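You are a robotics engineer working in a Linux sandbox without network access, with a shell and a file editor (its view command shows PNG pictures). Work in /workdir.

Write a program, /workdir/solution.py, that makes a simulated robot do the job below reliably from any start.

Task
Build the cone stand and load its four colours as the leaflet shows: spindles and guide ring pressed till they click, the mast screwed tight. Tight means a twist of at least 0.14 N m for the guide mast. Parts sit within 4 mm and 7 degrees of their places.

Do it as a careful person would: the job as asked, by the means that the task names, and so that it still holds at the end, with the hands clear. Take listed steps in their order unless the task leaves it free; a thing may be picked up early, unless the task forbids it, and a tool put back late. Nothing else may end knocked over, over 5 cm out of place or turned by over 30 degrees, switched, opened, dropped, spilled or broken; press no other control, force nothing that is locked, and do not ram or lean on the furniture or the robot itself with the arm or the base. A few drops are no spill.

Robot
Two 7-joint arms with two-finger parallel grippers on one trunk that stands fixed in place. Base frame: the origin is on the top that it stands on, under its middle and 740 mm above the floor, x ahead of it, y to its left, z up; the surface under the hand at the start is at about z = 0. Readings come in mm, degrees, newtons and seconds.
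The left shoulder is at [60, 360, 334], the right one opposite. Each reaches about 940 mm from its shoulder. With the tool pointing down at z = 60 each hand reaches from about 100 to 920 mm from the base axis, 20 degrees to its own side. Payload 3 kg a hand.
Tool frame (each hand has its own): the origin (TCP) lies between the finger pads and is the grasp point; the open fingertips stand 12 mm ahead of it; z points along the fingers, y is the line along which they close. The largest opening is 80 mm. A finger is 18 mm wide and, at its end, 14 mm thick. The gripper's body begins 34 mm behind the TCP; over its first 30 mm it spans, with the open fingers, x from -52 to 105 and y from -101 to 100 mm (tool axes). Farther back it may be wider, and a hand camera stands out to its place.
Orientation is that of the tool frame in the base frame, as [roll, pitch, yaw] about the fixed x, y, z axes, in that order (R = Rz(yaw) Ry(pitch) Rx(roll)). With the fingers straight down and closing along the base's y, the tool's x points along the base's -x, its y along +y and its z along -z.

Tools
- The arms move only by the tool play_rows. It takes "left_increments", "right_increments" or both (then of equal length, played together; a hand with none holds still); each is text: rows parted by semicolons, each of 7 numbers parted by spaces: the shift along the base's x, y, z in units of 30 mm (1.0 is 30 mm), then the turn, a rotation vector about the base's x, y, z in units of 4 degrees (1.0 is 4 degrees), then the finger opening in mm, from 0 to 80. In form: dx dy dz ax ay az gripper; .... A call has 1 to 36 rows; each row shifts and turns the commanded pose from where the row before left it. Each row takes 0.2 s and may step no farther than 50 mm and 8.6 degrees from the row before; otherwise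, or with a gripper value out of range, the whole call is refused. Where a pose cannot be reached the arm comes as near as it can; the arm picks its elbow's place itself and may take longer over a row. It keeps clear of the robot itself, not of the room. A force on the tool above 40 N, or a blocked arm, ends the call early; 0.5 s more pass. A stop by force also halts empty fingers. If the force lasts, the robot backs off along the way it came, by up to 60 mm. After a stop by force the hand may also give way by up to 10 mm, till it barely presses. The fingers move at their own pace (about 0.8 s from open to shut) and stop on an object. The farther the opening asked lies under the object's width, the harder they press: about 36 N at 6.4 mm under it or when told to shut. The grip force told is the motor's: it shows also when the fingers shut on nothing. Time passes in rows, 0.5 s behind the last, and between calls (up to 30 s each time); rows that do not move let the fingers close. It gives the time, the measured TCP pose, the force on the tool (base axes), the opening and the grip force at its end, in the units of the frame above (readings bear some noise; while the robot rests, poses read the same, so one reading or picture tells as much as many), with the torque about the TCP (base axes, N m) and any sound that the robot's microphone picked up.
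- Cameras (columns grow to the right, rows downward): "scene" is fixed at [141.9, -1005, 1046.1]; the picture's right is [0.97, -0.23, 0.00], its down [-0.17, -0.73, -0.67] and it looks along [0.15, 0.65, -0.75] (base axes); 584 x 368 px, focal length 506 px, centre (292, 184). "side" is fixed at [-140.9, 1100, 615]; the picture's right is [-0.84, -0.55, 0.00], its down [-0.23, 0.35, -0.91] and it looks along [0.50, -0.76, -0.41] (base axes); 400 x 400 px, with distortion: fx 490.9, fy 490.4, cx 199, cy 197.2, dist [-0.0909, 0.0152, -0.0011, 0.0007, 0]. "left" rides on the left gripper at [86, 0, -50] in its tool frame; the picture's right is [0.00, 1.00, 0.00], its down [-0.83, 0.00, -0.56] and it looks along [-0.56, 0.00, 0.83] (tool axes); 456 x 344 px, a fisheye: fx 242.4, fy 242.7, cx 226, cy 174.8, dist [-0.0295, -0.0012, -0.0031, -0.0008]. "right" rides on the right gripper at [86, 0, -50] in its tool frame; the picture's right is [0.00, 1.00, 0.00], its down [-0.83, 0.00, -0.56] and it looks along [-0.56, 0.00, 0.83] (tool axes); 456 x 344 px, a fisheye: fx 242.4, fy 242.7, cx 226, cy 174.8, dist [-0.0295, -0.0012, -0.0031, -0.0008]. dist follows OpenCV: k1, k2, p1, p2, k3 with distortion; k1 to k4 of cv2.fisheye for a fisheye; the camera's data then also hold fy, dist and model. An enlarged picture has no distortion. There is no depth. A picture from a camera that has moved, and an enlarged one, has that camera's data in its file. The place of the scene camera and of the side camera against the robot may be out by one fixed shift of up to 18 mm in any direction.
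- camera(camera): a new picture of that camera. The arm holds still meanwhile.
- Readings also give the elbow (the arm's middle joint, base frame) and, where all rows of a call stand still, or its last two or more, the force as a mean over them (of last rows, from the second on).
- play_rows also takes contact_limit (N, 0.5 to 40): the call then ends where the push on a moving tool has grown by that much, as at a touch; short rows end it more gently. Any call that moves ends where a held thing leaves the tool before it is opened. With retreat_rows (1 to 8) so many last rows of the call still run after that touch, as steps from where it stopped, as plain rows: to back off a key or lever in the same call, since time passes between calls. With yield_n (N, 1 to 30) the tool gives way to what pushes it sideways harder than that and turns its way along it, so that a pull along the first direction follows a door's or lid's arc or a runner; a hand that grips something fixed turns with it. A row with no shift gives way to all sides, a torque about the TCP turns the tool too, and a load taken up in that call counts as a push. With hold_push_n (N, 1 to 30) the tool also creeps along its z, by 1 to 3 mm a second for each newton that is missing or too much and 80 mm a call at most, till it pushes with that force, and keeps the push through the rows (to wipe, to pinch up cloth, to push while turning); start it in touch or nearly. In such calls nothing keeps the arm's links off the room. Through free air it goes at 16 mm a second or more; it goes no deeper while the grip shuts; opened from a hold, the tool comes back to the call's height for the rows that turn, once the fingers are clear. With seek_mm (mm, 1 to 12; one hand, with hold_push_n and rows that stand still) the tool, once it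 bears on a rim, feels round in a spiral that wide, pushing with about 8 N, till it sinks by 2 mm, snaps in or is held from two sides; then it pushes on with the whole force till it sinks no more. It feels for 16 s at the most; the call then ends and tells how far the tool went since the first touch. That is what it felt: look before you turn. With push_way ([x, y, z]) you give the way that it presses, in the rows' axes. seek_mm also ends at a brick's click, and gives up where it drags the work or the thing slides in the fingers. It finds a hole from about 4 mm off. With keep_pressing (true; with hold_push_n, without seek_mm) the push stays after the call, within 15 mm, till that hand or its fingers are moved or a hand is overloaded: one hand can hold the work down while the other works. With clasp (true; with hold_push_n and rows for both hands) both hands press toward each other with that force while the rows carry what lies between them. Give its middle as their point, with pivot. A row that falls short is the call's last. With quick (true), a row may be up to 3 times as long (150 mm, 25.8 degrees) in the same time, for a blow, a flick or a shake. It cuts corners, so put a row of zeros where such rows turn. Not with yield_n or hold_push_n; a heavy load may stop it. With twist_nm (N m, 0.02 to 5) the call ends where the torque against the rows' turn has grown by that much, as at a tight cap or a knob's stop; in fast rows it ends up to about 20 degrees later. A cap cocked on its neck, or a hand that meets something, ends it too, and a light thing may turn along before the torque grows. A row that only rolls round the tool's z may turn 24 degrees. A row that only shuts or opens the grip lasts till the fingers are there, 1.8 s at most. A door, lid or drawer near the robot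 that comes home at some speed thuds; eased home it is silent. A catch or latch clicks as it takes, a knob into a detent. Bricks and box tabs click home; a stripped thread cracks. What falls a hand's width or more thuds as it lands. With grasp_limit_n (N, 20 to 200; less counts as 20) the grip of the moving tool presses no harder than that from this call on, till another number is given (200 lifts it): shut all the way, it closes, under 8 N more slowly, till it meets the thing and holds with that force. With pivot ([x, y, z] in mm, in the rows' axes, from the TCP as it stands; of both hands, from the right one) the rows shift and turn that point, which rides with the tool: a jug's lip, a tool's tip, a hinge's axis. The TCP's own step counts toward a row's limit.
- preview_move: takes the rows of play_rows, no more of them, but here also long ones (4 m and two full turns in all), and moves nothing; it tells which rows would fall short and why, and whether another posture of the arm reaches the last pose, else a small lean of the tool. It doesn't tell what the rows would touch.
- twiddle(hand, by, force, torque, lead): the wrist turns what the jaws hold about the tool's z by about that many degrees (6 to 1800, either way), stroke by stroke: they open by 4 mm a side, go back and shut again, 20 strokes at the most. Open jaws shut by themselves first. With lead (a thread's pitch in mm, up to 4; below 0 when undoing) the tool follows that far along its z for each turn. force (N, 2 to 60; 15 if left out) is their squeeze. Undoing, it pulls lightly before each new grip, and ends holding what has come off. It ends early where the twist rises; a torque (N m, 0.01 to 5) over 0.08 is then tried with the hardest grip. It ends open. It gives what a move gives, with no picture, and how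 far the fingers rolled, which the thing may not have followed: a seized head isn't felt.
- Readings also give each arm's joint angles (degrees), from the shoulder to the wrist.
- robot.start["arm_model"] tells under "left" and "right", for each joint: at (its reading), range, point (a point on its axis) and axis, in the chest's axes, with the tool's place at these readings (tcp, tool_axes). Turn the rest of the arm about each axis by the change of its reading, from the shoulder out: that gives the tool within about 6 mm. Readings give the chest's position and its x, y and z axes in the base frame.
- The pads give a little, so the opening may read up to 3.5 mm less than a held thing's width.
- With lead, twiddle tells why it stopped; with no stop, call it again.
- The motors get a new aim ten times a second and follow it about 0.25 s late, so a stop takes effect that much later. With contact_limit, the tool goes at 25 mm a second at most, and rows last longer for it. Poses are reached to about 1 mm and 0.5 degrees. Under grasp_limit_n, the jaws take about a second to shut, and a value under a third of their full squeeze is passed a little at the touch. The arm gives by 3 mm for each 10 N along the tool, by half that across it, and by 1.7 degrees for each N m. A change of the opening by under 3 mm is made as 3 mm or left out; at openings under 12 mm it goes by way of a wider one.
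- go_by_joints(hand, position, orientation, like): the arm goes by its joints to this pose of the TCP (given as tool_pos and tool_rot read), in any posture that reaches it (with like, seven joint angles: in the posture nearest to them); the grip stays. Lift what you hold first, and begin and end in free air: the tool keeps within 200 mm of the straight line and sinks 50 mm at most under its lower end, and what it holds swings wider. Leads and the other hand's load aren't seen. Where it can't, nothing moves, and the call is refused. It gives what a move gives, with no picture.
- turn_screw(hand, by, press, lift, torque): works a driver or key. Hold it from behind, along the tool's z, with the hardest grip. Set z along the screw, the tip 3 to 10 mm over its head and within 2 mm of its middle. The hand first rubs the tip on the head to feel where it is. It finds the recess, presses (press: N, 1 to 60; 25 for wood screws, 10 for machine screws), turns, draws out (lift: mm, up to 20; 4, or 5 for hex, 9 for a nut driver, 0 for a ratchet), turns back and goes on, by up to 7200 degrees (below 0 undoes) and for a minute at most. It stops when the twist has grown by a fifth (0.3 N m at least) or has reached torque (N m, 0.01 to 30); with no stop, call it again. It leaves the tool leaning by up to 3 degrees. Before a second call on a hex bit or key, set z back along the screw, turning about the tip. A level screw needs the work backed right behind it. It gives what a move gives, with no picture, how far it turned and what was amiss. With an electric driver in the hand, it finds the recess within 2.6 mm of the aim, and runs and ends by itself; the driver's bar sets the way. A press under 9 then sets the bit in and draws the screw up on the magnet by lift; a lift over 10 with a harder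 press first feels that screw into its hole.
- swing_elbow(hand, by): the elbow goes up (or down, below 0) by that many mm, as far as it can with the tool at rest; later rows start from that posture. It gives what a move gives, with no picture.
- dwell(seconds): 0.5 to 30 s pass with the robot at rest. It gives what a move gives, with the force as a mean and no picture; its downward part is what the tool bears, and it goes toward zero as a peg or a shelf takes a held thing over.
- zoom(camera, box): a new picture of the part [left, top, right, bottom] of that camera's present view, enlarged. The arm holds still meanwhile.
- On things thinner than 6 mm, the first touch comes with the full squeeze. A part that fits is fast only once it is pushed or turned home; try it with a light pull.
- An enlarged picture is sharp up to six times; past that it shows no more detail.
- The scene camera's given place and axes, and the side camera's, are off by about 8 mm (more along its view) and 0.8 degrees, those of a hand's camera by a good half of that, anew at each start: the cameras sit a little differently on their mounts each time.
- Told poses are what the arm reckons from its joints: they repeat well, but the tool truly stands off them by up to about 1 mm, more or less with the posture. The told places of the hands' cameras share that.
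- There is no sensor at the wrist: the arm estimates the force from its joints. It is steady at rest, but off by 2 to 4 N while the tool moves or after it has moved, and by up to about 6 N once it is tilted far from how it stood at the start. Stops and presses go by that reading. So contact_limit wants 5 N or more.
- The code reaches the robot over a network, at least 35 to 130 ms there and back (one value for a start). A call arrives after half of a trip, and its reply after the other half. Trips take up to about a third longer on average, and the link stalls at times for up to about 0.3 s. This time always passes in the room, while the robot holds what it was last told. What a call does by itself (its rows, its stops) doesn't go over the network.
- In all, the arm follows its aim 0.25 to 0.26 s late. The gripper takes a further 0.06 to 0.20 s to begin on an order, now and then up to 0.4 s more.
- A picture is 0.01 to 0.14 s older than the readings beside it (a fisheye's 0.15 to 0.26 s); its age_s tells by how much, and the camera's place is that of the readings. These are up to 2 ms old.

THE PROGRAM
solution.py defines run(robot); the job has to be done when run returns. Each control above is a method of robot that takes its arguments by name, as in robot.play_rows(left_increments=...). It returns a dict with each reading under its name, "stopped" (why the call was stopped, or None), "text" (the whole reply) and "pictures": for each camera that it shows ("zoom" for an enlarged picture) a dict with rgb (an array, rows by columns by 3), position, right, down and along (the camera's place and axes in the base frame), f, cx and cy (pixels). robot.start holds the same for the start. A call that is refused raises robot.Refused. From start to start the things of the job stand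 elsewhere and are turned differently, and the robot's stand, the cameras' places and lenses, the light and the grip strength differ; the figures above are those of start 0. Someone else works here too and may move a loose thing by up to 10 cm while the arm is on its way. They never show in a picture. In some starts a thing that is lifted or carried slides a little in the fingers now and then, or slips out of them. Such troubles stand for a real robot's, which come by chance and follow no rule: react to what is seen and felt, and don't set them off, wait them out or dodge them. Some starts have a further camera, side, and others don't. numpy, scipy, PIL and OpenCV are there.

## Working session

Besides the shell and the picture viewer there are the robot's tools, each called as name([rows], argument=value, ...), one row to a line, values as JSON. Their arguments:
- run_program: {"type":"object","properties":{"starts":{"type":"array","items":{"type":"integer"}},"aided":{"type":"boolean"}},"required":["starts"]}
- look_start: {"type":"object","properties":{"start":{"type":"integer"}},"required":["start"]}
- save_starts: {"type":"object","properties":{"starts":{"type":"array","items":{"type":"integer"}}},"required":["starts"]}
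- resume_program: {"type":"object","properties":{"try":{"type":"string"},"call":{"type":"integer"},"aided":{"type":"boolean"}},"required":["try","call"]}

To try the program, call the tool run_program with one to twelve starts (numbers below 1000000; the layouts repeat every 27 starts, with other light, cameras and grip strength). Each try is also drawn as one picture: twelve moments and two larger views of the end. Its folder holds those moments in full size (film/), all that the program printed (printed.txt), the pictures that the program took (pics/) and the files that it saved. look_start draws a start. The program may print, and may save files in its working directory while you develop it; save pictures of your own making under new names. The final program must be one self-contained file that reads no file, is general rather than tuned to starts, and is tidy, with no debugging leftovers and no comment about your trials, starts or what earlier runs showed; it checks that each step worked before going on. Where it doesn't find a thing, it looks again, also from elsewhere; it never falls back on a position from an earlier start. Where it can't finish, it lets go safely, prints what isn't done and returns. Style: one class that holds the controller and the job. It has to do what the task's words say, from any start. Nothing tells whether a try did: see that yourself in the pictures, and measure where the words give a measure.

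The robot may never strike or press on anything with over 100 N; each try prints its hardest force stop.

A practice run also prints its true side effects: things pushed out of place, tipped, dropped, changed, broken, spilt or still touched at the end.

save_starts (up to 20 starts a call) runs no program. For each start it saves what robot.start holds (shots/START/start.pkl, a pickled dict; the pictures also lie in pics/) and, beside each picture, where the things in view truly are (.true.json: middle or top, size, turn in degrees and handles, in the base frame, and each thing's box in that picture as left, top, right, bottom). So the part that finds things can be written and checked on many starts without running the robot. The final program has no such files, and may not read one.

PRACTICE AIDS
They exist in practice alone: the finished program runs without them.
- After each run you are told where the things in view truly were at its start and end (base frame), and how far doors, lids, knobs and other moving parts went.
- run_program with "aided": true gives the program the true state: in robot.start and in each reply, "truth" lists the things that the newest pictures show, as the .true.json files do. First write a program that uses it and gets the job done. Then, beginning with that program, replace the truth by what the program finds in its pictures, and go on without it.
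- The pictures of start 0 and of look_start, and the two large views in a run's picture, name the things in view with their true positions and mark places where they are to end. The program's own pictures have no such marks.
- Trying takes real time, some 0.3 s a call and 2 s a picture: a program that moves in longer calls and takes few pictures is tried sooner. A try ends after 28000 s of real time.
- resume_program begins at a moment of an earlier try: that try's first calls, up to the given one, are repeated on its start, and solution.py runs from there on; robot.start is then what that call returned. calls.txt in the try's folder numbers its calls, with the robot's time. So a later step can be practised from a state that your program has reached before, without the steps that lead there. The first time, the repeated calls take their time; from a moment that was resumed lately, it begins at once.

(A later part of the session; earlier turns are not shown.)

```bash
cd /workdir; cat src/40_find.py
```

```text
    # ------------------------------------------------------------------ the plate, the block and the leaflet

    def empty_holes(self, name):
        taken = [thing.place.point for thing in self.things if thing.place is not None and thing.place.slab == name]
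        return [hole for hole in SLABS[name]["holes"] if hole not in taken]

    def slot(self, kind, hole):
        """The place of a pin in a hole of the block."""
        return self.new_place("block", hole, SLABS["block"]["top"], PIN_IN_BLOCK[kind])

    def put(self, thing, place):
        """Notes that a part rests in this place."""
        thing.place, thing.foot, thing.axis = place, self.at(place, place.home), UP

    def move_slab(self, name, slab):
        """Notes where a slab lies, and with it the parts on it."""
        self.slabs[name] = slab
        for thing in self.things:
            if thing.place is not None and thing.place.slab == name:
                thing.foot = self.at(thing.place, thing.foot[2])

    def measure_slab(self, view, name):
        """Refines a slab's place from its top edges, its holes and the pins that stand in it."""
        slab = self.slabs[name]
        groups = [self.shown(view, self.slab_edges(name, slab))]
        for thing in self.things:
            if thing.kind in PIN_IN_BLOCK and thing.place is not None and thing.place.slab == name:
                edges = self.part_edges(thing.kind, thing.foot, UP, view.eye)
                groups.append(self.shown(view, edges[edges[:, 2] >= SLABS[name]["top"]], [thing]))
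        shift, turn, score = self.match([(view, np.vstack(groups))], self.on(slab, (0, 0), 0),
                                        self.level_freedoms(7, 2.5))
        if score > GOOD_FIT:
            self.move_slab(name, slab + [*shift[:2], self.bearing(turn[:, 0])])

    def face_plate(self, view, slab):
        """The plate turned so that its yellow label is at its front, or None if that is not clear."""
        label, top = [(-87, y) for y in range(-32, 33, 4)], SLABS["plate"]["top"]
        turned = [np.array([*slab[:2], self.wrap(slab[2] + turn)]) for turn in (0, 90, 180, 270)]
        yellow = [self.tint_at(view, "yellow", np.array([self.on(one, point, top) for point in label]))
                  for one in turned]
        return turned[int(np.argmax(yellow))] if max(yellow) > 0.15 and sorted(yellow)[2] < max(yellow) / 2 else None

    def find_slab(self, views, name):
        """Looks for the plate or the block: all over the table, or round where it was."""
        shape, before, best = SLABS[name], self.slabs[name], (GOOD_FIT, None)
        tint, period, reach = ("teal", 90, (25, 12)) if name == "plate" else ("brown", 180, (18, 6))
        for view in views:
            for spot in self.spots([view], tint, [shape["top"]], shape["half"], range(0, period, 6), 2):
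                slab, score = self.fit_slab(view, name, spot[:3], *reach)
                if before is not None:
                    slab[2] = before[2] + self.wrap(slab[2] - before[2], period)
                elif name == "plate":
                    slab = self.face_plate(view, slab)
                plausible = slab is not None and (before is None or self.apart(slab, before) < MOVED_AT_MOST)
                if plausible and score > best[0]:
                    best = (score, slab)
        if best[1] is not None:
            self.move_slab(name, best[1])
        return best[1] is not None

    def sort_pins(self, views):
        """Tells which hole of the block holds the mast; the spindles stand in the others."""
        mast, *spindles = [thing for thing in self.things if thing.kind in PIN_IN_BLOCK]

        def score(hole):
            self.put(mast, self.slot("mast", hole))
            return sum(self.fit_part([view], mast, mast.foot, UP, self.level_freedoms(8), seen_above=110)[2]
                       for view in views)

        first = max(SLABS["block"]["holes"], key=score)
        holes = sorted(SLABS["block"]["holes"], key=lambda hole: self.apart(hole, first))
        for pin, hole in zip([mast, *spindles], holes):
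            self.put(pin, self.slot(pin.kind, hole))

    def fit_panel(self, view, sheet, shift, turn):
        """The leaflet's place from the dark square of its view from above."""
        corners = PANEL_MIDDLE + PANEL_HALF * np.array([[1, 1], [-1, 1], [-1, -1], [1, -1], [1, 1]])
        points = [self.on_sheet(sheet, *corner) for corner in corners]
        edges = np.vstack([self.line(start, end, 20) for start, end in zip(points, points[1:])])
        pivot, seen = self.on_sheet(sheet, *PANEL_MIDDLE), self.in_sight(view, edges[:, :3])
        moved, turned, score = self.match([(view, edges[seen])], pivot, self.level_freedoms(shift, turn))
        origin = pivot + moved + turned @ (self.on_sheet(sheet, 0, 0) - pivot)
        return np.array([*origin[:2], sheet[2] + self.bearing(turned[:, 0])]), score * min(1.0, seen.mean() / 0.7)

    def read_panel(self, view, sheet):
        """The colour at each corner of the plate as the panel shows it, or None if it is not clear."""
        ring = np.vstack([self.circle(np.zeros(3), radius, 16)[:, :2] for radius in (6.5, 8, 9.5)])
        shares = np.array([[self.tint_at(view, colour, np.array([
            self.on_sheet(sheet, *point) for point in PANEL_MIDDLE + PANEL_SCALE * np.array([-y, x]) + ring]))
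            for colour in COLOURS] for x, y in CORNERS])
        order = shares.argmax(1)
        clear = len(set(order)) == len(COLOURS) and np.all(shares.max(1) > 0.04 + 2 * np.sort(shares, axis=1)[:, -2])
        front = np.array([self.on_sheet(sheet, *(PANEL_MIDDLE + [x, 3.5 - PANEL_HALF])) for x in range(-14, 15, 2)])
        return [COLOURS[index] for index in order] if clear and self.tint_at(view, "yellow", front) > 0.1 else None

    def read_leaflet(self, view):
        """Finds the leaflet in a view that the hand still has, and reads the cones' places off it."""
        middle, plate, guesses = self.on_sheet(np.zeros(3), *PANEL_MIDDLE), self.slabs["plate"], []
        for spot in self.spots([view], "teal", [middle[2]], (PANEL_HALF, PANEL_HALF), range(-40, 41, 10), 12):
            if plate is None or self.apart(spot, plate) > 130:
                origin = spot[:2] - (self.yawed(spot[2]) @ middle)[:2]
                guesses.append(self.fit_panel(view, np.array([*origin, spot[2]]), 16, 25))
        for sheet, score in sorted(guesses, key=lambda guess: -guess[1])[:2]:
            if score > GOOD_FIT:
                close = self.look(view.hand, self.on_sheet(sheet, *PANEL_MIDDLE), 75)
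                sheet, score = self.fit_panel(close, sheet, 6, 8)
                colours = self.read_panel(close, sheet) if score > GOOD_FIT else None
                if colours:
                    self.slabs["sheet"], self.colour_plan = sheet, colours
                    return

    # ------------------------------------------------------------------ finding the parts

    def coloured(self, view, thing, foot, axis):
        """How well a part in this place would show its colour, from 0 to 1."""
        frame = self.frame_along(axis)
        toward = self.unit(((view.eye - foot) @ frame) * [1, 1, 0])
        skin = np.vstack([self.circle(height * UP, radius, 16)[:, :3] for radius, height in PARTS[thing.kind]["skin"]])
        near_side = self.unit(skin * [1, 1, 0]) @ toward > 0.3
        return self.tint_at(view, thing.tint, foot + skin[near_side] @ frame.T)

    def recognise(self, views, thing, foot, axis, freedoms):
        """Fits a part near a guess; the score counts only if the colour is right as well."""
        foot, axis, score = self.fit_part(views, thing, foot, axis, freedoms, self.middle(thing.kind, foot, axis))
        return foot, axis, score * min(1.0, np.mean([self.coloured(view, thing, foot, axis) for view in views]) / 0.15)

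    def candidates(self, views, thing, heights, count):
        """The points at these heights, clear of the robot, where the views may show a part."""
        patch, bases = PARTS[thing.kind]["patch"], [np.zeros(3)] + [arm.foot for arm in self.arms.values()]
        if thing.kind == "pad":
            spots = self.rim_spots(views, heights, count)
        else:
            yaws = (0,) if np.isscalar(patch) else range(0, 180, 15)
            spots = self.spots(views, thing.tint, heights, patch, yaws, count)
        return [spot[[0, 1, 3]] for spot in spots if min(self.apart(spot, base) for base in bases) > 100]

    def sightings(self, views, thing):
        """The places (score, foot) where all these views show a part like this one standing on the table."""
        part, found = PARTS[thing.kind], []
        height = np.mean(part["skin"], axis=0)[1]
        for spot in self.candidates(views, thing, [height], 6 if thing.kind == "pad" else 3):
            foot, _, score = self.recognise(views, thing, np.array([*spot[:2], 0]), UP,
                                            self.level_freedoms(25 if thing.kind == "cone" else 12))
            slant = min(self.apart(foot, view.eye) / view.eye[2] for view in views)
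            if (score > part["sure"] and slant < (1.1 if thing.kind == "pad" else 1.5)
                    and not self.ground(self.circle(foot, 18, 8)[:, :3])):
                found.append((score - 0.1 * slant, foot))
        return found

    def find_standing(self, groups, things):
        """Looks in groups of views for these parts standing on the table; those that are not seen keep their places."""
        seen, missing = {}, list(things)
        for thing in sorted(things, key=lambda thing: thing.kind == "pad"):
            if thing.name not in seen:
                seen[thing.name] = [sighting for views in groups for sighting in self.sightings(views, thing)]
            taken = [other.foot for other in self.things if other.foot is not None and not self.among(other, missing)]
            for _, foot in sorted(seen[thing.name], key=lambda sighting: -sighting[0]):
                if (all(self.apart(foot, place) > 40 for place in taken)
                        and (thing.foot is None or self.apart(foot, thing.foot) < MOVED_AT_MOST)):
                    thing.foot, thing.axis = foot, UP
                    missing = [other for other in missing if other is not thing]
                    break
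        return not missing

    def lowest(self, kind, foot, axis):
        """The least height of a part over the table or a slab; a pin's tip does not count, as it may be in a hole."""
        circles = PARTS[kind]["outline"] + [(HOOP_RADIUS, HOOP_HEIGHT)] * (kind == "ring")
        downhill = self.unit(axis[2] * axis - UP)
        points = np.array([foot + height * axis + radius * downhill for radius, height in circles
                           if radius > HOLE_RADIUS])
        return (points[:, 2] - self.slab_tops(points)).min()

    def attitudes(self, views, thing, point):
        """The ways (foot, axis, score) in which a part may rest if its colour shows near this point, the best first."""
        part, ways = PARTS[thing.kind], []
        height = np.mean(part["skin"], axis=0)[1]
        shifts = np.array(list(itertools.product((-10, -5, 0, 5, 10), (-10, -5, 0, 5, 10), (-14, -7, 0, 7, 14))), float)
        for tilt in np.radians(part["tilts"]):
            for bearing in np.linspace(0, 360, int(np.sin(tilt) * (14 + height / 2.2)) + 1, endpoint=False):
                axis = self.yawed(bearing) @ [np.sin(tilt), 0, np.cos(tilt)]
                feet = point - height * axis + shifts
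                feet = feet[feet[:, 2] + self.lowest(thing.kind, np.zeros(3), axis) > -5]
                scores = np.zeros(len(feet))
                for view in views if len(feet) else ():
                    edges = self.part_edges(thing.kind, np.zeros(3), axis, view.eye - feet.mean(0))[::2]
                    blur = 1.5 * view.lens["f"] / np.linalg.norm(point - view.eye)
                    scores += self.edge_strength(view, feet[:, None] + edges[:, :3], edges[:, 3:], blur).mean(1)
                    scores += 0.2 * self.coloured(view, thing, feet[scores.argmax()], axis)
                ways += [(feet[scores.argmax()], axis, scores.max())] if len(feet) else []
        return sorted(ways, key=lambda way: -way[2])

    def tips(self, axis, turn):
        """The freedoms of a part to tip any way."""
        return np.c_[np.zeros((2, 3)), turn * self.frame_along(axis).T[:2]].tolist()

    def fit_freely(self, views, thing, guesses):
        """Recognises a part, free to shift and to tip, from each of these guesses; the best fit comes first."""
        fits = []
        for foot, axis, *_ in guesses:
            for shift, turn in ((6, 10), (2, 4)):
                foot, axis, score = self.recognise(views, thing, foot, axis,
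                                                   self.level_freedoms(shift, lift=shift) + self.tips(axis, turn))
            fits.append((foot, axis, score))
        return sorted(fits, key=lambda fit: -fit[2])

    def rests(self, kind, foot, axis):
        """Whether a part could lie so: on something, and not in it."""
        propped = self.gap(self.placed(kind, foot, axis), self.part_spheres()) < 6
        return -4 < self.lowest(kind, foot, axis) < (np.inf if propped else 15)

    def find_fallen(self, hand, thing, point):
        """Looks from two sides for a part that lies in any attitude near a point, then more closely to measure it."""
        part = PARTS[thing.kind]
        views = self.look_round(hand, point, max(part["frame"], np.mean(part["skin"], axis=0)[1]) + 28)
        if len(views) < 2:
            return False
        in_place = [(self.at(place, place.home + 2), UP) for place in self.free_places(thing)
                    if self.apart(point, self.at(place, 0)) < 30]
        fits = self.fit_freely(views, thing, self.attitudes(views, thing, point)[:6] + in_place)
        if not fits or fits[0][2] < part["sure"]:
            return False
        closer = self.look_round(hand, self.middle(thing.kind, *fits[0][:2]), part["frame"] + 5)
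        for foot, axis, score in self.fit_freely(closer, thing, fits[:4] + in_place) if len(closer) == 2 else fits:
            if score > part["sure"] + 0.05 and self.rests(thing.kind, foot, axis):
                grounded = np.array([*foot[:2], self.ground(foot[None])])
                stands = self.tilt(axis) < 6 and abs(foot[2] - grounded[2]) < 3
                thing.foot, thing.axis = (grounded, UP) if stands else (foot, axis)
                self.settle(thing)
                return True
        return False

    def free_places(self, thing):
        """The free seats of parts like this one and, for a pin, the empty holes of the block."""
        seats = [other.goal for other in self.things if other.name == thing.name and other.place is not other.goal]
        return seats + [self.slot(thing.kind, hole) for hole in self.empty_holes("block") if thing.kind in PIN_IN_BLOCK]

    def settle(self, thing):
        """Notes it if a part that was found stands in such a free place; like parts may trade their seats."""
        for place in self.free_places(thing):
            if (self.tilt(thing.axis) < 15 and thing.foot[2] < place.entry - 1
                    and self.apart(thing.foot, self.at(place, 0)) < 6):
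                for other in self.things:
                    if other.goal is place:
                        other.goal, thing.goal = thing.goal, place
                self.put(thing, place)

    def look_round(self, hand, point, radius=None):
        """Views down on a point from two sides, as far as the hand can get there; with a radius, enlarged."""
        arm, views = self.arms[hand], []
        outward, spheres = self.bearing(point - arm.foot), self.surroundings(hand)
        arm.opening = 80.0
        for aside in (-75, 75):
            for height, lean in itertools.product((200, 250, 300, 350), (25, 10, 0, 38)):
                place = point + self.yawed(outward) @ [4 * lean - 60, aside, 0]
                pose = np.array([*place[:2], height + 30 * (radius is None), outward + 180, lean])
                if self.sweep(hand, [pose], None, spheres, arm.opening)[0] > 20:
                    with contextlib.suppress(self.Trouble):
                        self.travel(hand, pose)
                        views.append(self.look(hand, None if radius is None else point, radius))
                    break
        return views

    def search(self, thing):
        """Looks for a part whose place is not known: first round where it was lost, then over the whole table."""
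        first = [] if thing.lost_at is None else [thing.lost_at[:2]] * 2
        stations = sorted(SEARCH_STATIONS, key=lambda station: self.apart(station, (first or SEARCH_STATIONS)[0]))
        inspected = []
        for number, station in enumerate(first + stations):
            point = np.array([*station, 0.0])
            hand = min(HANDS, key=lambda hand: abs(self.apart(point, self.arms[hand].foot) - 430)
                       + (self.arms[hand].facing is not None) * (-120 if number == 1 else 120))
            self.park(self.other(hand), point)
            views = self.look_round(hand, point)
            if views and thing.kind not in PIN_IN_BLOCK and self.find_standing([views], [thing]):
                return
            for view in views:
                self.blot_known(view, thing.tint)
            for spot in self.candidates(views, thing, FALLEN_HEIGHTS, 8)[:3] if len(views) == 2 else ():
                if not any(used == hand and np.linalg.norm(spot - old) < 15 for used, old in inspected):
                    inspected.append((hand, spot))
                    if self.find_fallen(hand, thing, spot):
                        return
        raise self.Stuck("the %s was not found" % thing.name)

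    def forget(self, thing, point):
        thing.foot, thing.place, thing.lost_at = None, None, point

    def refresh(self, view):
        """Checks that what lies round the hand is where it was, and finds it anew if not."""
        here = view.tool[0]
        for name in SLABS:
            slab = self.slabs[name]
            if self.apart(slab, here) < 190:
                seen, score = self.fit_slab(view, name, slab, 14, 6)
                if score < GOOD_FIT:
                    self.find_slab([view], name)
                elif self.apart(seen, slab) > 5 or abs(seen[2] - slab[2]) > 2:
                    self.move_slab(name, seen)
                if self.apart(self.slabs[name], here) < 125:
                    self.measure_slab(view, name)
        self.find_standing([[view]], [
            thing for thing in self.things
            if thing.foot is not None and thing.place is None and thing.kind not in PIN_IN_BLOCK
            and self.tilt(thing.axis) == 0 and self.apart(thing.foot, here) < (170 if thing.kind == "pad" else 260)
            and self.recognise([view], thing, thing.foot, UP, self.level_freedoms(10))[2] < PARTS[thing.kind]["sure"]])

    # ------------------------------------------------------------------ survey and calibration

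    def take_stock(self, views):
        """Takes in whatever of the job is not yet known."""
        if self.slabs["plate"] is None:
            self.find_slab(views, "plate")
        if self.slabs["block"] is None and self.find_slab(views, "block"):
            self.sort_pins(views)
        for view in views:
            if self.colour_plan is None:
                self.read_leaflet(view)
        self.find_standing([[view] for view in views],
                           [thing for thing in self.things if thing.foot is None and thing.kind not in PIN_IN_BLOCK])

    def survey(self):
        """Looks over the table with both hands, and from further places while anything is missing."""
        for hand in HANDS:
            x, y = self.pose(hand)[:2]
            self.leg(hand, np.array([min(x, 440), y, 360, 180, 0]))
        for x, aside, z, lean in SURVEY_STATIONS:
            for hand in HANDS:
                self.leg(hand, np.array([x, -aside * self.arms[hand].side, z, 180, lean], float), swing=True)
            self.overviews += [self.look(hand) for hand in HANDS]
            self.take_stock(self.overviews[-2:])
            missing = [name for name, slab in self.slabs.items() if slab is None]
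            if not missing and all(thing.foot is not None for thing in self.things):
                return
        if missing:
            raise self.Trouble("the %s was not found" % " or the ".join(missing))

    def review(self):
        """Goes over the survey's views again, now that the cameras are calibrated."""
        for view in self.overviews:
            view.eye, view.axes = self.camera_place(view, self.arms[view.hand].camera_error)
        for thing in self.things:
            self.forget(thing, thing.foot)
        self.find_slab(self.overviews, "block")
        self.sort_pins(self.overviews)
        self.take_stock(self.overviews)

    def sight_holes(self, hand, roll, lean):
        """A view of the plate with the wrist so turned, and the pixels of the holes that show in it."""
        arm, top = self.arms[hand], SLABS["plate"]["top"]
        middle, spheres = self.on(self.slabs["plate"], (0, 0), top), self.surroundings(hand)
        heading = self.bearing(middle - arm.foot) + 180 - arm.side * roll
        for height in (130, 160, 190, 220, 250):
            pose = np.array([*middle[:2], height, heading, lean])
            if self.sweep(hand, [pose], None, spheres, arm.opening)[0] > 25:
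                break
        else:
            return None, []
        self.travel(hand, pose)
        view = self.look(hand, middle, 105)
        return view, self.hole_pixels(view)

    def hole_pixels(self, view):
        """The plate's holes that show clearly, each with its pixel. The camera may be nearer or farther than told."""
        plate, top = self.slabs["plate"], SLABS["plate"]["top"]
        middle, edges = self.on(plate, (0, 0), top), self.shown(view, self.slab_edges("plate", plate))
        along_view = [*(26 * self.unit(middle - view.eye)), 0, 0, 0]
        shift, turn, _ = self.match([(view, edges)], middle, [*self.level_freedoms(22, 4), along_view])
        fits = [(hole, *self.fit_hole(view, middle + shift + turn @ (self.on(plate, hole, top) - middle), 6))
                for hole in SLABS["plate"]["holes"]]
        return [(hole, self.project(view, point)) for hole, point, score in fits if score > 0.8]

    def calibrate(self, hand):
        """Finds how the hand's camera truly sits, from the plate's holes seen with the wrist turned several ways.

        The unknowns are the camera's error, the plate's place and, for each view, how far the arm is off.
        """
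        def misses(values):
            rows = [0.04 * values[:3], 0.4 * values[3:6], 0.25 * values[9:]]
            for (view, holes), offset in zip(sighted, values[9:].reshape(-1, 3)):
                view.eye, view.axes = self.camera_place(view, values[:6])
                for hole, pixel in holes:
                    point = self.on(values[6:9], hole, SLABS["plate"]["top"]) + offset
                    rows.append((self.project(view, point) - pixel) * np.linalg.norm(point - view.eye) / view.lens["f"])
            return np.concatenate(rows)

        self.park(self.other(hand), self.on(self.slabs["plate"], (0, 0), 0))
        sighted = [self.sight_holes(hand, roll, lean) for roll, lean in CALIBRATION_TURNS]
        sighted = [(view, holes) for view, holes in sighted if holes]
        if sum(len(holes) for _, holes in sighted) >= 14:
            guess = np.r_[np.zeros(6), self.slabs["plate"], np.zeros(3 * len(sighted))]
            fit = least_squares(misses, guess, loss="soft_l1", f_scale=0.4)
            if np.percentile(np.abs(fit.fun), 85) < 0.8 and np.abs(fit.x[9:]).max() < 5:
                self.arms[hand].camera_error = fit.x[:6]
                return self.move_slab("plate", fit.x[6:9])
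        self.travel(hand, np.array([*self.slabs["plate"][:2], 300, self.pose(hand)[3], 20]))
        self.find_slab([self.look(hand)], "plate")
        raise self.Trouble("the %s camera could not be calibrated" % hand)
```

```bash
cd /workdir; cat src/60_job.py
```

```text
    # ------------------------------------------------------------------ taking parts up

    def holder(self, thing):
        return next((hand for hand in HANDS if self.arms[hand].held and self.arms[hand].held.thing is thing), None)

    def held_foot(self, hand):
        return self.carried(self.arms[hand].held, *self.measured(hand))[0]

    def fit_spokes(self, view, ring):
        """The way of one of the ring's spokes, from its eight eyes, and how well they fit."""
        frame = self.frame_along(ring.axis)
        eyes = np.vstack([self.circle(self.yawed(angle) @ [EYE_CIRCLE, 0, EYE_TOP], radius, 12)
                          for angle in range(0, 360, 45) for radius in (2, 5)])
        edges = np.c_[ring.foot + eyes[:, :3] @ frame.T, eyes[:, 3:] @ frame.T]
        _, turned, score = self.match([(view, edges[self.in_sight(view, edges[:, :3])])], ring.foot,
                                      [*self.level_freedoms(1.5), [0, 0, 0, *(24 * ring.axis)]])
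        return turned @ frame[:, 0], score

    def look_closely(self, hand, thing):
        """Measures a part that the hand hovers over."""
        part = PARTS[thing.kind]
        middle = self.middle(thing.kind, thing.foot, thing.axis)
        view = self.look(hand, middle, part["frame"])
        tilt = self.tilt(thing.axis)
        freedoms = self.level_freedoms(12, 8 * (tilt > 30)) + self.tips(thing.axis, 6) * (0 < tilt <= 30)
        foot, axis, score = self.recognise([view], thing, thing.foot, thing.axis, freedoms)
        if score < 0.9 * part["sure"]:
            self.forget(thing, middle)
            raise self.Trouble("the %s is not where it was" % thing.name)
        thing.foot, thing.axis = foot, axis
        if thing.kind == "ring":
            thing.spoke, score = self.fit_spokes(view, thing)
            if score < 0.4:
                raise self.Trouble("the ring's spokes are not clear")

    def push_free(self, thing):
        """Pushes a fallen part out of a tight spot with the fingertips, if it can. It is then looked for anew."""
        fallen = thing.place is None and (self.tilt(thing.axis) > 60 or not PARTS[thing.kind]["lying"])
        push, middle = self.choose_push(thing) if fallen else None, self.middle(thing.kind, thing.foot, thing.axis)
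        if push is not None:
            hand, pose, stroke, point = push
            thing.pushed_at.append(point)
            self.park(self.other(hand), middle)
            self.arms[hand].opening = PUSH_OPENING
            self.travel(hand, self.raised(pose, 110))
            self.descend(hand, pose, 6)
            if self.pose(hand)[2] < pose[2] + 8:
                bear_down = np.clip(self.pose(hand)[2] - pose[2] - 1, 0, 2.5)
                self.nudge(hand, -bear_down * UP)
                self.glide(hand, self.pose(hand) + np.r_[stroke, 0, 0], contact_limit=15)
                middle += stroke
            self.glide(hand, self.raised(self.pose(hand), 110), speed=15.0)
        self.forget(thing, middle)

    def approach(self, thing):
        """Brings a hand over a part, following it if it has been moved. Returns the grip and its pose."""
        for _ in range(4):
            grip, expected = self.choose_grip(thing), thing.foot
            if grip is None:
                if thing.hemmed_in:
                    self.push_free(thing)
                thing.hemmed_in = True
                raise self.Trouble("no hand could get at the %s" % thing.name)
            hand, opening = grip.hand, grip.opening
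            thing.tried.append((hand, grip.over))
            self.park(self.other(hand), thing.foot)
            self.arms[hand].opening = opening
            self.travel(hand, grip.over)
            self.refresh(self.look(hand))
            if self.apart(thing.foot, expected) < 14:
                self.look_closely(hand, thing)
                pose = self.grip_pose(thing, grip)
                way_down = [pose + share * (grip.over[2] - pose[2]) * grip.way for share in (1, 0.5, 0.2, 0)]
                if self.sweep(hand, way_down, self.joints(hand), self.surroundings(hand, [thing]), opening)[0] > 0:
                    return grip, pose
        raise self.Trouble("no hand got over the %s" % thing.name)

    def descend(self, hand, pose, contact_limit, way=STRAIGHT_UP):
        """Gets in line over a pose and goes down to it, or till the hand touches."""
        self.leg(hand, pose + max(self.pose(hand)[2] - pose[2] - 5, 10) * way)
        self.glide(hand, pose, contact_limit=contact_limit)

    def doubt(self, thing, reason):
        """Gives up a grip. A fallen part is measured anew before the next one."""
        if self.tilt(thing.axis):
            self.forget(thing, self.middle(thing.kind, thing.foot, thing.axis))
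        raise self.Trouble(reason)

    def grasp(self, thing):
        """Closes a hand on a part where it is. Returns the grip."""
        grip, pose = self.approach(thing)
        hand, part = grip.hand, PARTS[thing.kind]
        self.descend(hand, pose, 12, grip.way)
        if not self.arrived(hand, pose):
            self.doubt(thing, "the %s hand met something on its way down to the %s" % (hand, thing.name))
        self.set_opening(hand, part["squeeze"])
        self.call("dwell", seconds=0.7)
        if thing.kind != "pad" and abs(self.state[hand + "_width"] + 1 - 2 * self.radius(thing.kind, grip.along)) > 6:
            self.set_opening(hand, grip.opening)
            self.doubt(thing, "the fingers missed the %s" % thing.name)
        self.arms[hand].held = self.holding(thing, grip.along, *self.measured(hand))
        self.forget(thing, pose[:3])
        return grip

    def lose(self, hand):
        """Notes that the part has left the hand."""
        arm = self.arms[hand]
        thing, arm.held = arm.held.thing, None
        self.forget(thing, self.measured(hand)[0])
        raise self.Trouble("the %s slipped out of the %s hand" % (thing.name, hand))

    def check_grip(self, hand):
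        """Makes sure that the fingers still have their part: by their opening or, for the soft pad, by sight."""
        held = self.arms[hand].held
        if held is not None and held.thing.kind == "pad":
            self.check_hold(hand)
        elif held is not None and self.call("dwell", seconds=1.0)[hand + "_width"] < 4:
            self.lose(hand)

    def check_hold(self, hand):
        """Looks at how the part lies in the fingers now."""
        held = self.arms[hand].held
        thing, (foot, axis) = held.thing, self.carried(held, *self.measured(hand))
        view = self.look(hand, self.middle(thing.kind, foot, axis), PARTS[thing.kind]["frame"] + 12)
        if view.opening < 4:
            self.lose(hand)
        place, axes = view.tool
        closing, pinch = axes[:, 1], place + axes @ PINCH
        aside = [*(2 * closing), 0, 0, 0]
        foot, axis, _ = self.fit_part([view], thing, foot, axis, [aside, [0, 0, 30, 0, 0, 0]], reluctance=0.06)
        slides = [[*(8 * axis), 0, 0, 0], [*(5 * np.cross(closing, axis)), 0, 0, 0], [0, 0, 0, *(16 * closing)], aside]
        foot, axis, score = self.fit_part([view], thing, foot, axis, slides, pinch, reluctance=0.06)
        if thing.kind == "pad" and self.state[hand + "_grasp_force"] < PAD_GRIP:
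            if score < 0.45 or (pinch - self.middle("pad", foot, axis))[2] > 14:
                self.lose(hand)
        if score < 0.4:
            if thing.kind != "pad":
                self.check_grip(hand)
            raise self.Trouble("it is not clear how the %s lies in the fingers" % thing.name)
        held.foot, held.axis = (foot - place) @ axes, axis @ axes

    # ------------------------------------------------------------------ putting parts down

    def present(self, hand, to_seat=True):
        """Brings the held part over a place and measures both. Returns the place and the heading."""
        arm, held = self.arms[hand], self.arms[hand].held
        for _ in range(4):
            placing = self.choose_placing(hand, to_seat)
            if placing is None:
                self.travel(hand, self.home(hand, -arm.side * self.bearing(self.pose(hand)[:3] - arm.foot)))
                continue
            place, heading, over = placing
            held.thing.tried.append((hand, over))
            self.travel(hand, over)
            self.refresh(self.look(hand))
            self.check_hold(hand)
            now = self.place_poses(held, place, heading)[0]
            if self.suits(held, place) and self.apart(now, over) < 10 and abs(now[4] - over[4]) < 6:
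                return place, heading
        raise self.Trouble("the %s could not be brought over its place" % held.thing.name)

    def sight_pin(self, hand, place):
        """Measures a held pin's tip and its hole in one picture, if the camera can take in both. Returns the hole."""
        held, hole = self.arms[hand].held, self.at(place, place.entry)
        foot, axis = self.carried(held, *self.measured(hand))
        view = self.look(hand, (foot + hole) / 2 + 8 * UP, 26)
        if not self.in_sight(view, hole):
            return hole
        (tool, axes), freedoms = view.tool, self.level_freedoms(3)
        if self.pose(hand)[4] < FACE_ON_LEAN:
            freedoms = [[*(3 * axes[:, 1]), 0, 0, 0], [0, 0, 0, *(16 * axes[:, 1])]]
        foot, axis, score = self.fit_part([view], held.thing, foot, axis, freedoms, foot + (tool - foot) @ axis * axis,
                                          least_shown=0.15, reluctance=0.15)
        if score < 0.3:
            raise self.Trouble("the %s's tip is not clear" % held.thing.name)
        held.foot, held.axis = (foot - tool) @ axes, axis @ axes
        seen, score = self.fit_hole(view, hole, 4)
        return seen if score > GOOD_FIT else hole

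    def nudge(self, hand, shift, count=1, **options):
        return self.rows(hand, [(np.asarray(shift, float) / count, np.zeros(3))] * count, **options)

    def lower(self, hand, place, heading, foot):
        """Lowers the held part straight down till its foot is at a point or it touches. Returns what is left."""
        self.descend(hand, self.held_pose(self.arms[hand].held, place, heading, foot), 10)
        return self.held_foot(hand)[2] - foot[2]

    def touch_off(self, hand, place, heading):
        """Learns how low a held pin hangs by setting it down beside its hole, where it does not hide that."""
        held, spheres = self.arms[hand].held, self.standing()
        turns = (0, 50, -50, 180) if self.pose(hand)[4] > 0 else (90, -90)
        points = [self.at(place, place.entry) - self.yawed(heading + turn) @ [12, 0, 0] for turn in turns]
        beside = max(points, key=lambda point: min(
            10, self.hand_gap(self.held_pose(held, place, heading, point), spheres, self.state[hand + "_width"])))
        if self.lower(hand, place, heading, beside + 8 * UP) < 2:
            self.nudge(hand, -19 * UP, 12, contact_limit=7)
        error = self.held_foot(hand)[2] - beside[2]
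        if not -9 < error < 14:
            raise self.Trouble("the %s did not touch down where it should" % held.thing.name)
        held.foot = held.foot - error * UP @ self.measured(hand)[1]
        self.nudge(hand, 4 * UP)

    def dabs(self, pose):
        """Offsets at which to feel for a hole. The more a hand leans, the less sure its camera is along its heading."""
        grid = DAB_STEP * np.array([(x + y % 2 / 2, 0.87 * y, 0) for x in range(-8, 9) for y in range(-4, 5)])
        order = np.argsort(np.linalg.norm(grid / [1 + (pose[4] / 32) ** 2, 1, 1], axis=1))
        return grid[order[:DAB_COUNT]] @ self.yawed(pose[3]).T

    def enter_hole(self, hand, place, heading):
        """Sets a pin's tip into its hole, dabbing round the point where that is seen if need be."""
        if not FACE_ON_LEAN <= self.pose(hand)[4] <= END_ON_LEAN:
            self.touch_off(hand, place, heading)
        hole, name = self.sight_pin(hand, place), self.arms[hand].held.thing.name
        if self.lower(hand, place, heading, hole + 3 * UP) > 2:
            raise self.Trouble("the %s touched down early" % name)
        for offset in self.dabs(self.pose(hand)):
            for _ in range(2):
                miss = (hole + offset - self.held_foot(hand)) * [1, 1, 0]
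                if np.linalg.norm(miss) > 0.6:
                    self.nudge(hand, miss)
            self.nudge(hand, (hole - self.held_foot(hand) - 4.5 * UP) * UP, 7, contact_limit=6)
            if self.held_foot(hand)[2] < hole[2] - 2.5:
                return
            self.nudge(hand, 3 * UP)
        raise self.Trouble("the %s did not find its hole" % name)

    def set_down(self, hand, place, heading):
        """Sets the held part into its hole, over its pin or onto the table."""
        held = self.arms[hand].held
        if held.thing.kind in PIN_IN_BLOCK and place.slab != "table":
            self.enter_hole(hand, place, heading)
            self.nudge(hand, (max(place.home + 1, place.entry - 8) - self.held_foot(hand)[2]) * UP, 5, contact_limit=6)
        elif held.thing.kind == "ring" and place.slab != "table":
            self.lower(hand, place, heading, self.at(place, place.entry - 4))
        else:
            last = self.place_poses(held, place, heading)[1]
            if self.lower(hand, place, heading, self.carried(held, last[:3], self.axes(last))[0] - UP) > 13:
                raise self.Trouble("the %s did not go down to its place" % held.thing.name)

    def press_home(self, hand):
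        """Pushes the held part down till it clicks."""
        thing = self.arms[hand].held.thing
        seeking = dict(seek_mm=4) if thing.kind == "ring" else {}
        for force in (22, 30, 30):
            text = self.rest(hand, 8, hold_push_n=force, push_way=[0, 0, -1], **seeking)["text"]
            thing.fast = any(sound in text.partition("heard")[2] for sound in ("snap", "click"))
            if thing.fast:
                return
        if self.held_foot(hand)[2] > thing.goal.entry - 5:
            raise self.Trouble("the %s did not go onto its seat" % thing.name)

    def tighten(self, hand):
        """Screws the held mast in till the twist tells that it is tight; the fingers end open."""
        arm, mast = self.arms[hand], self.arms[hand].held.thing
        knob = mast.goal.home + PARTS["mast"]["grips"][0] + PINCH[2] + 2
        for turn in (360, 1800, 1800, 1800):
            reply = self.call("twiddle", hand=hand, by=turn, force=15, lead=MAST_PITCH, torque=MAST_TWIST)
            arm.aim, arm.opening = self.measured(hand), reply[hand + "_width"]
            mast.fast = "rose to the torque" in reply["text"]
            if mast.fast:
                return
            if abs(knob - arm.aim[0][2]) > 3:
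                self.nudge(hand, (knob - arm.aim[0][2]) * UP, 4, contact_limit=8)

    def let_go(self, hand, place):
        """Opens the fingers round a part that is in its place and lifts the hand off it."""
        arm = self.arms[hand]
        thing, (foot, axis) = arm.held.thing, self.carried(arm.held, *self.measured(hand))
        arm.held = None
        if place.slab == "table":
            thing.foot, thing.axis = np.array([*foot[:2], place.home]), axis if place.tilt else UP
        else:
            self.put(thing, place)
        self.set_opening(hand, PARTS[thing.kind]["opening"])
        pose = self.pose(hand)
        self.leg(hand, self.raised(pose, max(self.hover_height(thing, pose), 135) - pose[2]), speed=15.0)

    def check_seat(self, hand, thing):
        """Looks whether a part is on its seat and home."""
        seat = thing.goal
        view = self.look(hand, self.middle(thing.kind, thing.foot, UP), PARTS[thing.kind]["frame"] + 8)
        foot, _, score = self.fit_part([view], thing, self.at(seat, seat.home + 3), UP, self.level_freedoms(3, lift=12),
                                       reluctance=0.04)
        if score < 0.4:
            self.forget(thing, foot)
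            raise self.Trouble("the %s is not on its seat" % thing.name)
        home = foot[2] < seat.home + 3
        thing.done = {"mast": home and thing.fast, "pad": True, "cone": home}.get(thing.kind, home or thing.fast)
        if not thing.done:
            thing.foot[2] = max(foot[2], seat.home)
            raise self.Trouble("the %s is not home" % thing.name)

    # ------------------------------------------------------------------ the job

    def advance(self, thing):
        """Takes a part from wherever it is onto its seat, or else to a place from which that can be done."""
        hand, place = self.holder(thing), None
        if hand is None:
            if thing.foot is None:
                self.search(thing)
                if thing.place is thing.goal and thing.kind in ("pad", "cone"):
                    return self.check_seat(next(hand for hand in HANDS if self.arms[hand].facing is None), thing)
            start, grip = thing.place, self.grasp(thing)
            hand = grip.hand
            if grip.short:
                self.nudge(hand, grip.drag, 10, contact_limit=10)
                return self.let_go(hand, self.new_place("table", self.held_foot(hand)[:2], 0, 0))
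            if start is thing.goal and thing.kind != "cone":
                place = start
            else:
                rise = 45 + (0 if start is None else start.entry - start.home)
                self.leg(hand, self.pose(hand) + rise * grip.way, speed=14.0)
        if place is None:
            self.check_hold(hand)
            place, heading = self.present(hand)
            self.set_down(hand, place, heading)
        final = place is thing.goal and self.finishes(self.arms[hand].held)
        if final and thing.kind == "mast":
            self.tighten(hand)
        elif final and thing.kind in ("spindle", "ring"):
            self.press_home(hand)
        self.let_go(hand, place)
        if final:
            self.check_seat(hand, thing)

    def back_off(self):
        """Lifts the working hand, with whatever it holds, clear of the work."""
        for hand in HANDS:
            arm, pose = self.arms[hand], self.pose(hand)
            low = pose[2] if arm.held is None else min(pose[2], self.held_foot(hand)[2])
            if arm.facing is None and low < 200:
                with contextlib.suppress(self.Trouble):
                    self.glide(hand, self.raised(pose, max(CARRY_FLOOR - low, 0) + 20), contact_limit=20)
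            elif arm.facing is None:
                self.straighten(hand)

    def persist(self, step, *arguments, until=lambda: True):
        """Does a step till it has worked, backing off each time that it fails."""
        for _ in range(MAX_ATTEMPTS):
            try:
                step(*arguments)
                if until():
                    return
            except self.Trouble as trouble:
                print("Trying again:", trouble)
                self.back_off()
        raise self.Stuck("too many attempts at one step")

    def assign_seats(self):
        """Gives each part its seat on the plate, the cones as the leaflet shows."""
        for kind, part in PARTS.items():
            things = [thing for thing in self.things if thing.kind == kind]
            if kind == "cone":
                things.sort(key=lambda cone: self.colour_plan.index(cone.tint))
            for thing, point in zip(things, CORNERS if len(things) > 1 else [(0.0, 0.0)]):
                thing.goal = self.new_place("plate", point, part["entry"], part["home"])

    def next_part(self):
        """The part whose turn it is. Of one kind: a part under way, then the far seats, at last what was hemmed in."""
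        return min((thing for thing in self.things if not thing.done), key=lambda thing: (
            list(PARTS).index(thing.kind), thing.foot is not None, thing.hemmed_in, *np.negative(thing.goal.point)))

    def build(self):
        """Finds everything, then fits the mast, the spindles, the pads, the cones and the ring, in that order."""
        self.persist(self.survey)
        self.assign_seats()
        for hand in reversed(HANDS):
            self.persist(self.calibrate, hand)
        self.review()
        for thing in self.things:
            if thing.foot is None:
                self.persist(self.search, thing)
        for count in range(len(self.things)):
            self.persist(lambda: self.advance(self.next_part()),
                         until=lambda: sum(thing.done for thing in self.things) > count)

    def clear_hand(self, hand):
        """Puts down what a hand may still hold and takes it away from the work."""
        arm = self.arms[hand]
        if arm.held is not None:
            with contextlib.suppress(self.Trouble):
                place, heading = self.present(hand, to_seat=False)
                self.set_down(hand, place, heading)
                self.let_go(hand, place)
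        if arm.held is not None:
            pose = self.pose(hand)
            self.glide(hand, self.raised(pose, 14 - pose[2]), contact_limit=8)
            arm.held = None
            self.set_opening(hand, 80)
        if arm.facing is None:
            self.withdraw(hand)

    def run(self):
        try:
            self.build()
        except self.Stuck as reason:
            print("Stopping:", reason)
        for hand in HANDS:
            with contextlib.suppress(self.Trouble):
                self.clear_hand(hand)
        undone = [thing.name for thing in self.things if not thing.done]
        print("Not done: " + ", ".join(undone) if undone else "The cone stand is built and loaded.")


def run(robot):
    ConeStand(robot).run()
```

```bash
cd /workdir; cat dev/off.py; cat dev/hooks.py; ls runs | tail -30; cat dev/lg.sh; cat dev/sv.py
```

```text
import sys,pickle,glob,numpy as np,cv2,time
from types import SimpleNamespace
from scipy.spatial.transform import Rotation
def build():
    src=''.join(open(f).read() for f in sorted(glob.glob('/workdir/src/*.py')))
    G={'__name__':'sol'}; exec(compile(src,'sol','exec'),G); return G
G=build()
def make(start):
    class Refused(Exception): pass
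    return G['ConeStand'](SimpleNamespace(start=start,Refused=Refused))
def mkview(c,hand,pic,tool,width=80):
    c.state[hand+'_tool_pos']=tool[0]; c.state[hand+'_tool_rot']=Rotation.from_matrix(tool[1]).as_euler('xyz',degrees=True); c.state[hand+'_width']=width
    return c.view(hand,pic)
def draw(c,v,edges,k=1.0,im=None,col=(0,255,0)):
    if im is None:
        im=cv2.resize(np.ascontiguousarray(v.lens['rgb'][:,:,::-1]),None,fx=k,fy=k,interpolation=cv2.INTER_CUBIC); im=(255*(im/255.)**0.65).astype(np.uint8)
    for u in c.project(v,edges[:,:3]):
        if np.abs(u).max()<2000: cv2.circle(im,tuple(((u+.5)*k*16-8).astype(int)),12,col,-1,cv2.LINE_AA,4)
    return im
def grid(ims,cols,out):
    H=max(i.shape[0] for i in ims); W=max(i.shape[1] for i in ims)
    ims=[cv2.copyMakeBorder(i,0,H-i.shape[0],0,W-i.shape[1],0) for i in ims]
    while len(ims)%cols: ims.append(ims[0]*0)
    cv2.imwrite(out,np.vstack([np.hstack(ims[r:r+cols]) for r in range(0,len(ims),cols)]))
UP=np.array([0,0,1.])
def loadrun(r):
    r=sorted(glob.glob('/workdir/runs/%s*'%r))[0]
    d=pickle.load(open(r+'/data.pkl','rb')); return d
def upgrade(c,s):
    """old snapshots -> new API"""
    slabs={'table':np.zeros(3),'plate':s['plate'],'block':s['block'],'sheet':s['sheet']}; c.slabs=slabs
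    for i,t in enumerate(s['things']):
        P=G['PARTS'][t.kind]; t.tried=[]; t.lost_at=None
        t.goal=c.new_place('plate',tuple(map(float,t.seat)) if t.seat is not None else (G['CORNERS'][(i-1)%4] if t.kind not in('mast','ring') else (0.,0.)),P['entry'],P['home'])
        t.place=t.goal if t.seat is not None else (c.slot(t.kind,(float(t.slot),0.)) if t.slot is not None else None)
    s['slabs']=slabs
def restore(d,e,c=None):
    import copy
    c=c or make(d['start']); s=copy.deepcopy(e['snap']); h=e['hand']
    if 'slabs' not in s: upgrade(c,s)
    c.things,c.slabs=s['things'],s['slabs']
    for a in c.arms.values(): a.held=None
    for k,j in e.get('joints',{}).items(): c.state[k+'_joint angles']=j; c.arms[k].facing=e['facing'][k]
    c.arms[h].held=s['held']; c.arms[h].camera_error=s['err']; c.arms[h].white=s['white']; c.arms[h].exposure=s.get('exposure',1.0)
    return c,mkview(c,h,e['pic'],e['tool'],e['width'])
def at(d,n): return [e for e in d['views'] if e['n']==n][0]
np.set_printoptions(precision=2,suppress=True,linewidth=160)


# ======== development hooks ========
import pickle as _pk, traceback as _tb, time as _time, copy as _copy
np.set_printoptions(precision=1, suppress=True, linewidth=200)
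_CALLS = []; _LOG = []; _VIEWS = []; _N = [0]; _FITS = []
def _log(*a):
    _LOG.append('%3d ' % _N[0] + ' '.join(str(x) for x in a))
_call = ConeStand.call
def _call2(self, name, **k):
    _N[0] += 1
    r = _call(self, name, **k)
    t = r['text']
    extra = [l for l in t.split('\n') if any(w in l for w in ('heard', 'stopped', 'out of reach', 'went since', 'rolled', 'fall'))]
    h = k.get('hand') or ('left' if 'left_increments' in k else 'right')
    S = self.state
    _CALLS.append("%d %s %s t=%.1f %s F%s w%.1f g%.1f %s" % (_N[0], name, h, S["t"], np.array(S[h + "_tool_pos"]), S[h + "_contact_force"], S[h + "_width"], S[h + "_grasp_force"], {a: b for a, b in k.items() if "incr" not in a and a not in ("hand", "like")}))
    if extra or name == 'twiddle':
        _log('  !', name, h, 't=%.0f' % r['t'], np.array(r[h + '_tool_pos']), 'F', r[h + '_contact_force'], 'T', r[h + '_wrist_torque'], 'w', r[h + '_width'], r[h + '_grasp_force'], ' | '.join(extra)[:330])
    return r
ConeStand.call = _call2
_look = ConeStand.look
def _look2(self, hand, point=None, radius=None):
    v = _look(self, hand, point, radius)
    held = self.arms[hand].held
    _VIEWS.append(dict(n=_N[0], hand=hand, pic=v.lens, tool=v.tool, width=v.opening, truth=self.state.get('truth'), tag=_tb.extract_stack()[-2].name,
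                       joints={h: self.joints(h) for h in HANDS}, facing={h: self.arms[h].facing for h in HANDS},
                       snap=_copy.deepcopy(dict(things=self.things, slabs=self.slabs, held=held,
                                               err=self.arms[hand].camera_error, white=self.arms[hand].white, exposure=self.arms[hand].exposure))))
    return v
ConeStand.look = _look2
_TN = {'mast': 'guide mast', 'spindle': 'cone spindle', 'pad': 'felt pad', 'cone': 'embroidery cone', 'ring': 'guide ring'}
def _true(self, thing, foot, axis):
    T = [t for t in (self.state.get('truth') or []) if _TN[thing.kind] in t['name']]
    if not T or foot is None: return ''
    mid = self.middle(thing.kind, foot, axis)
    t = min(T, key=lambda t: np.linalg.norm(mid - t['centre']))
    return 'true-est %s tilt %s/%.0f' % (t['centre'] - mid, t['tilt'], self.tilt(axis))
def _wrap(name, after=None):
    f = getattr(ConeStand, name)
    def g(self, *a, **k):
        try:
            r = f(self, *a, **k)
        except (ConeStand.Trouble, ConeStand.Stuck) as e:
            if not getattr(e, 'seen', 0): e.seen = 1; _log('TROUBLE', name, e, '' if not _FITS else 'fit %.2f' % _FITS[-1][2])
            raise
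        if after: after(self, r, *a, **k)
        return r
    setattr(ConeStand, name, g)
_wrap('fit_part', lambda s, r, *a, **k: _FITS.append(r))
_wrap('survey', lambda s, r: _log('survey', s.slabs['plate'], s.slabs['block'], s.slabs['sheet'], s.colour_plan, [t.name for t in s.things if t.foot is None]))
_wrap('calibrate', lambda s, r, h: _log('cal', h, s.arms[h].camera_error, s.slabs['plate']))
_wrap('choose_grip', lambda s, r, t: _log('NO GRIP', t.name, t.foot) if r is None else _log('GRIP', t.name, t.foot, '' if t.axis[2] == 1 else np.round(t.axis, 2).tolist(), r.hand, '%.0f %.0f %.0f s%.0f c%.0f' % (r.heading, r.lean, r.along, r.short, r.cost), 't=%.0f' % s.state['t']))
_wrap('choose_placing', lambda s, r, *a, **k: _log('  NOWHERE') if r is None else _log('  to', r[0].slab, np.array(r[0].point), r[0].tilt, r[2][3:]))
_wrap('look_closely', lambda s, r, h, t: _log('  close', t.foot, '%.2f' % _FITS[-1][2], _true(s, t, t.foot, t.axis)))
_wrap('grasp', lambda s, r, t, *a, **k: _log('  picked', s.state[r.hand + '_width'], s.state[r.hand + '_grasp_force']))
_wrap('press_home', lambda s, r, h, *a, **k: _log('  pressed', s.held_foot(h)))
_wrap('touch_off', lambda s, r, h, *a, **k: _log('  touched off', s.arms[h].held.foot))
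_wrap('set_down', lambda s, r, h, *a, **k: _log('  set down', s.held_foot(h)))
_wrap('sight_pin', lambda s, r, h, p: _log('  pin hole', r - s.at(p, p.entry), 'tip %.2f' % _FITS[-1][2], s.arms[h].held.foot))
def _gl(s, r, h, goal, *a, **k):
    d = s.pose(h) - goal; d[3] = s.wrap(d[3])
    if np.abs(d).max() > 2 and not r['stopped']: _log('  off pose', h, d, s.state[h + '_contact_force'], s.joints(h))
_wrap('glide', _gl)
_wrap('review', lambda s, r: _log('review', s.slabs['block'], s.things[0].foot))
_wrap('choose_push', lambda s, r, t: _log('  PUSH', t.name, s.middle(t.kind, t.foot, t.axis), r))
_wrap('push_free')
_wrap('advance'); _wrap('lose'); _wrap('present'); _wrap('persist')
_wrap('search', lambda s, r, t: _log('  FOUND', t.name, 'mid', s.middle(t.kind, t.foot, t.axis), np.round(t.axis, 2).tolist(), t.place and t.place.slab, '%.2f' % _FITS[-1][2], _true(s, t, t.foot, t.axis)))
_wrap('move_slab', lambda s, r, n, p: _log('  slab', n, p) if s.colour_plan else None)
_wrap('find_standing', lambda s, r, v, ts: _log('  refound', r, [(t.name[0], t.foot) for t in ts]) if ts and s.things[0].goal else None)
def _nh(s, r, h):
    held = s.arms[h].held
    _log('  hold', held.thing.kind, held.foot, '%.1f' % np.degrees(np.arctan2(held.axis[0], -held.axis[2])), '%.2f' % _FITS[-1][2], _true(s, held.thing, *s.carried(held, *s.measured(h))), 'w', s.state[h + '_width'], s.state[h + '_grasp_force'])
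_wrap('check_hold', _nh)
_wrap('check_seat', lambda s, r, h, t: _log('  seat fit', _FITS[-1][0] - t.foot, '%.2f' % _FITS[-1][2], _true(s, t, t.foot, t.axis)))
def run(robot):
    c = ConeStand(robot); t0 = _time.process_time(); t1 = _time.time()
    try:
        c.run()
    except Exception:
        _log(_tb.format_exc()); print(_tb.format_exc()[-200:])
    _log('cpu', _time.process_time() - t0, 'real', _time.time() - t1, 't', c.state['t'])
    open('log.txt', 'w').write('\n'.join(_LOG) + '\n')
    open("all.txt", "w").write("\n".join(_CALLS))
    _pk.dump(dict(views=_VIEWS, start={k: v for k, v in robot.start.items()}), open('data.pkl', 'wb'))
044_start146
044_start147
044_start148
044_start149
044_start150
044_start151
044_start152
044_start153
044_start154
045_start155
045_start156
045_start157
045_start158
045_start159
045_start160
045_start161
045_start162
045_start163
045_start164
045_start165
045_start166
046_start163
046_start164
047_start163
048_start163
049_start146
049_start150
049_start157
049_start163
049_start164
# usage: lg.sh run from to
awk -v a=${2:-0} -v b=${3:-9999} '$1+0>=a && $1+0<=b && $1 ~ /^[0-9]+$/' /workdir/runs/$1*/log.txt | grep -v "  slab " | sed -e 's/; the commanded pose.*//' -e 's/play_rows //' -e 's/stopped in row [0-9]* ([a-z]* hand)://' -e 's/the force on the tool changed by as much as was asked/TOUCH/' -e 's/  */ /g' | cut -c1-${W:-210}
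# usage: sv.py run n1 n2 ... : montage of views, with the believed places of things drawn
import sys; sys.path.insert(0,'/workdir/dev')
from off import *
ims=[]; d=None
for a in sys.argv[1:]:
    if 'start' in a: d=loadrun(a); continue
    e=min(d['views'],key=lambda e:abs(e['n']-int(a))); c,v=restore(d,e)
    ed=[np.zeros((0,6))]+[c.circle(t.foot,8,12) for t in c.things if t.foot is not None]
    im=draw(c,v,np.vstack(ed),520/v.lens['rgb'].shape[1]); cv2.putText(im,'%d %s'%(e['n'],e['tag']),(5,15),0,0.5,(0,0,255),1); ims.append(im)
grid(ims,min(3,len(ims)),'/tmp/a.png')
```

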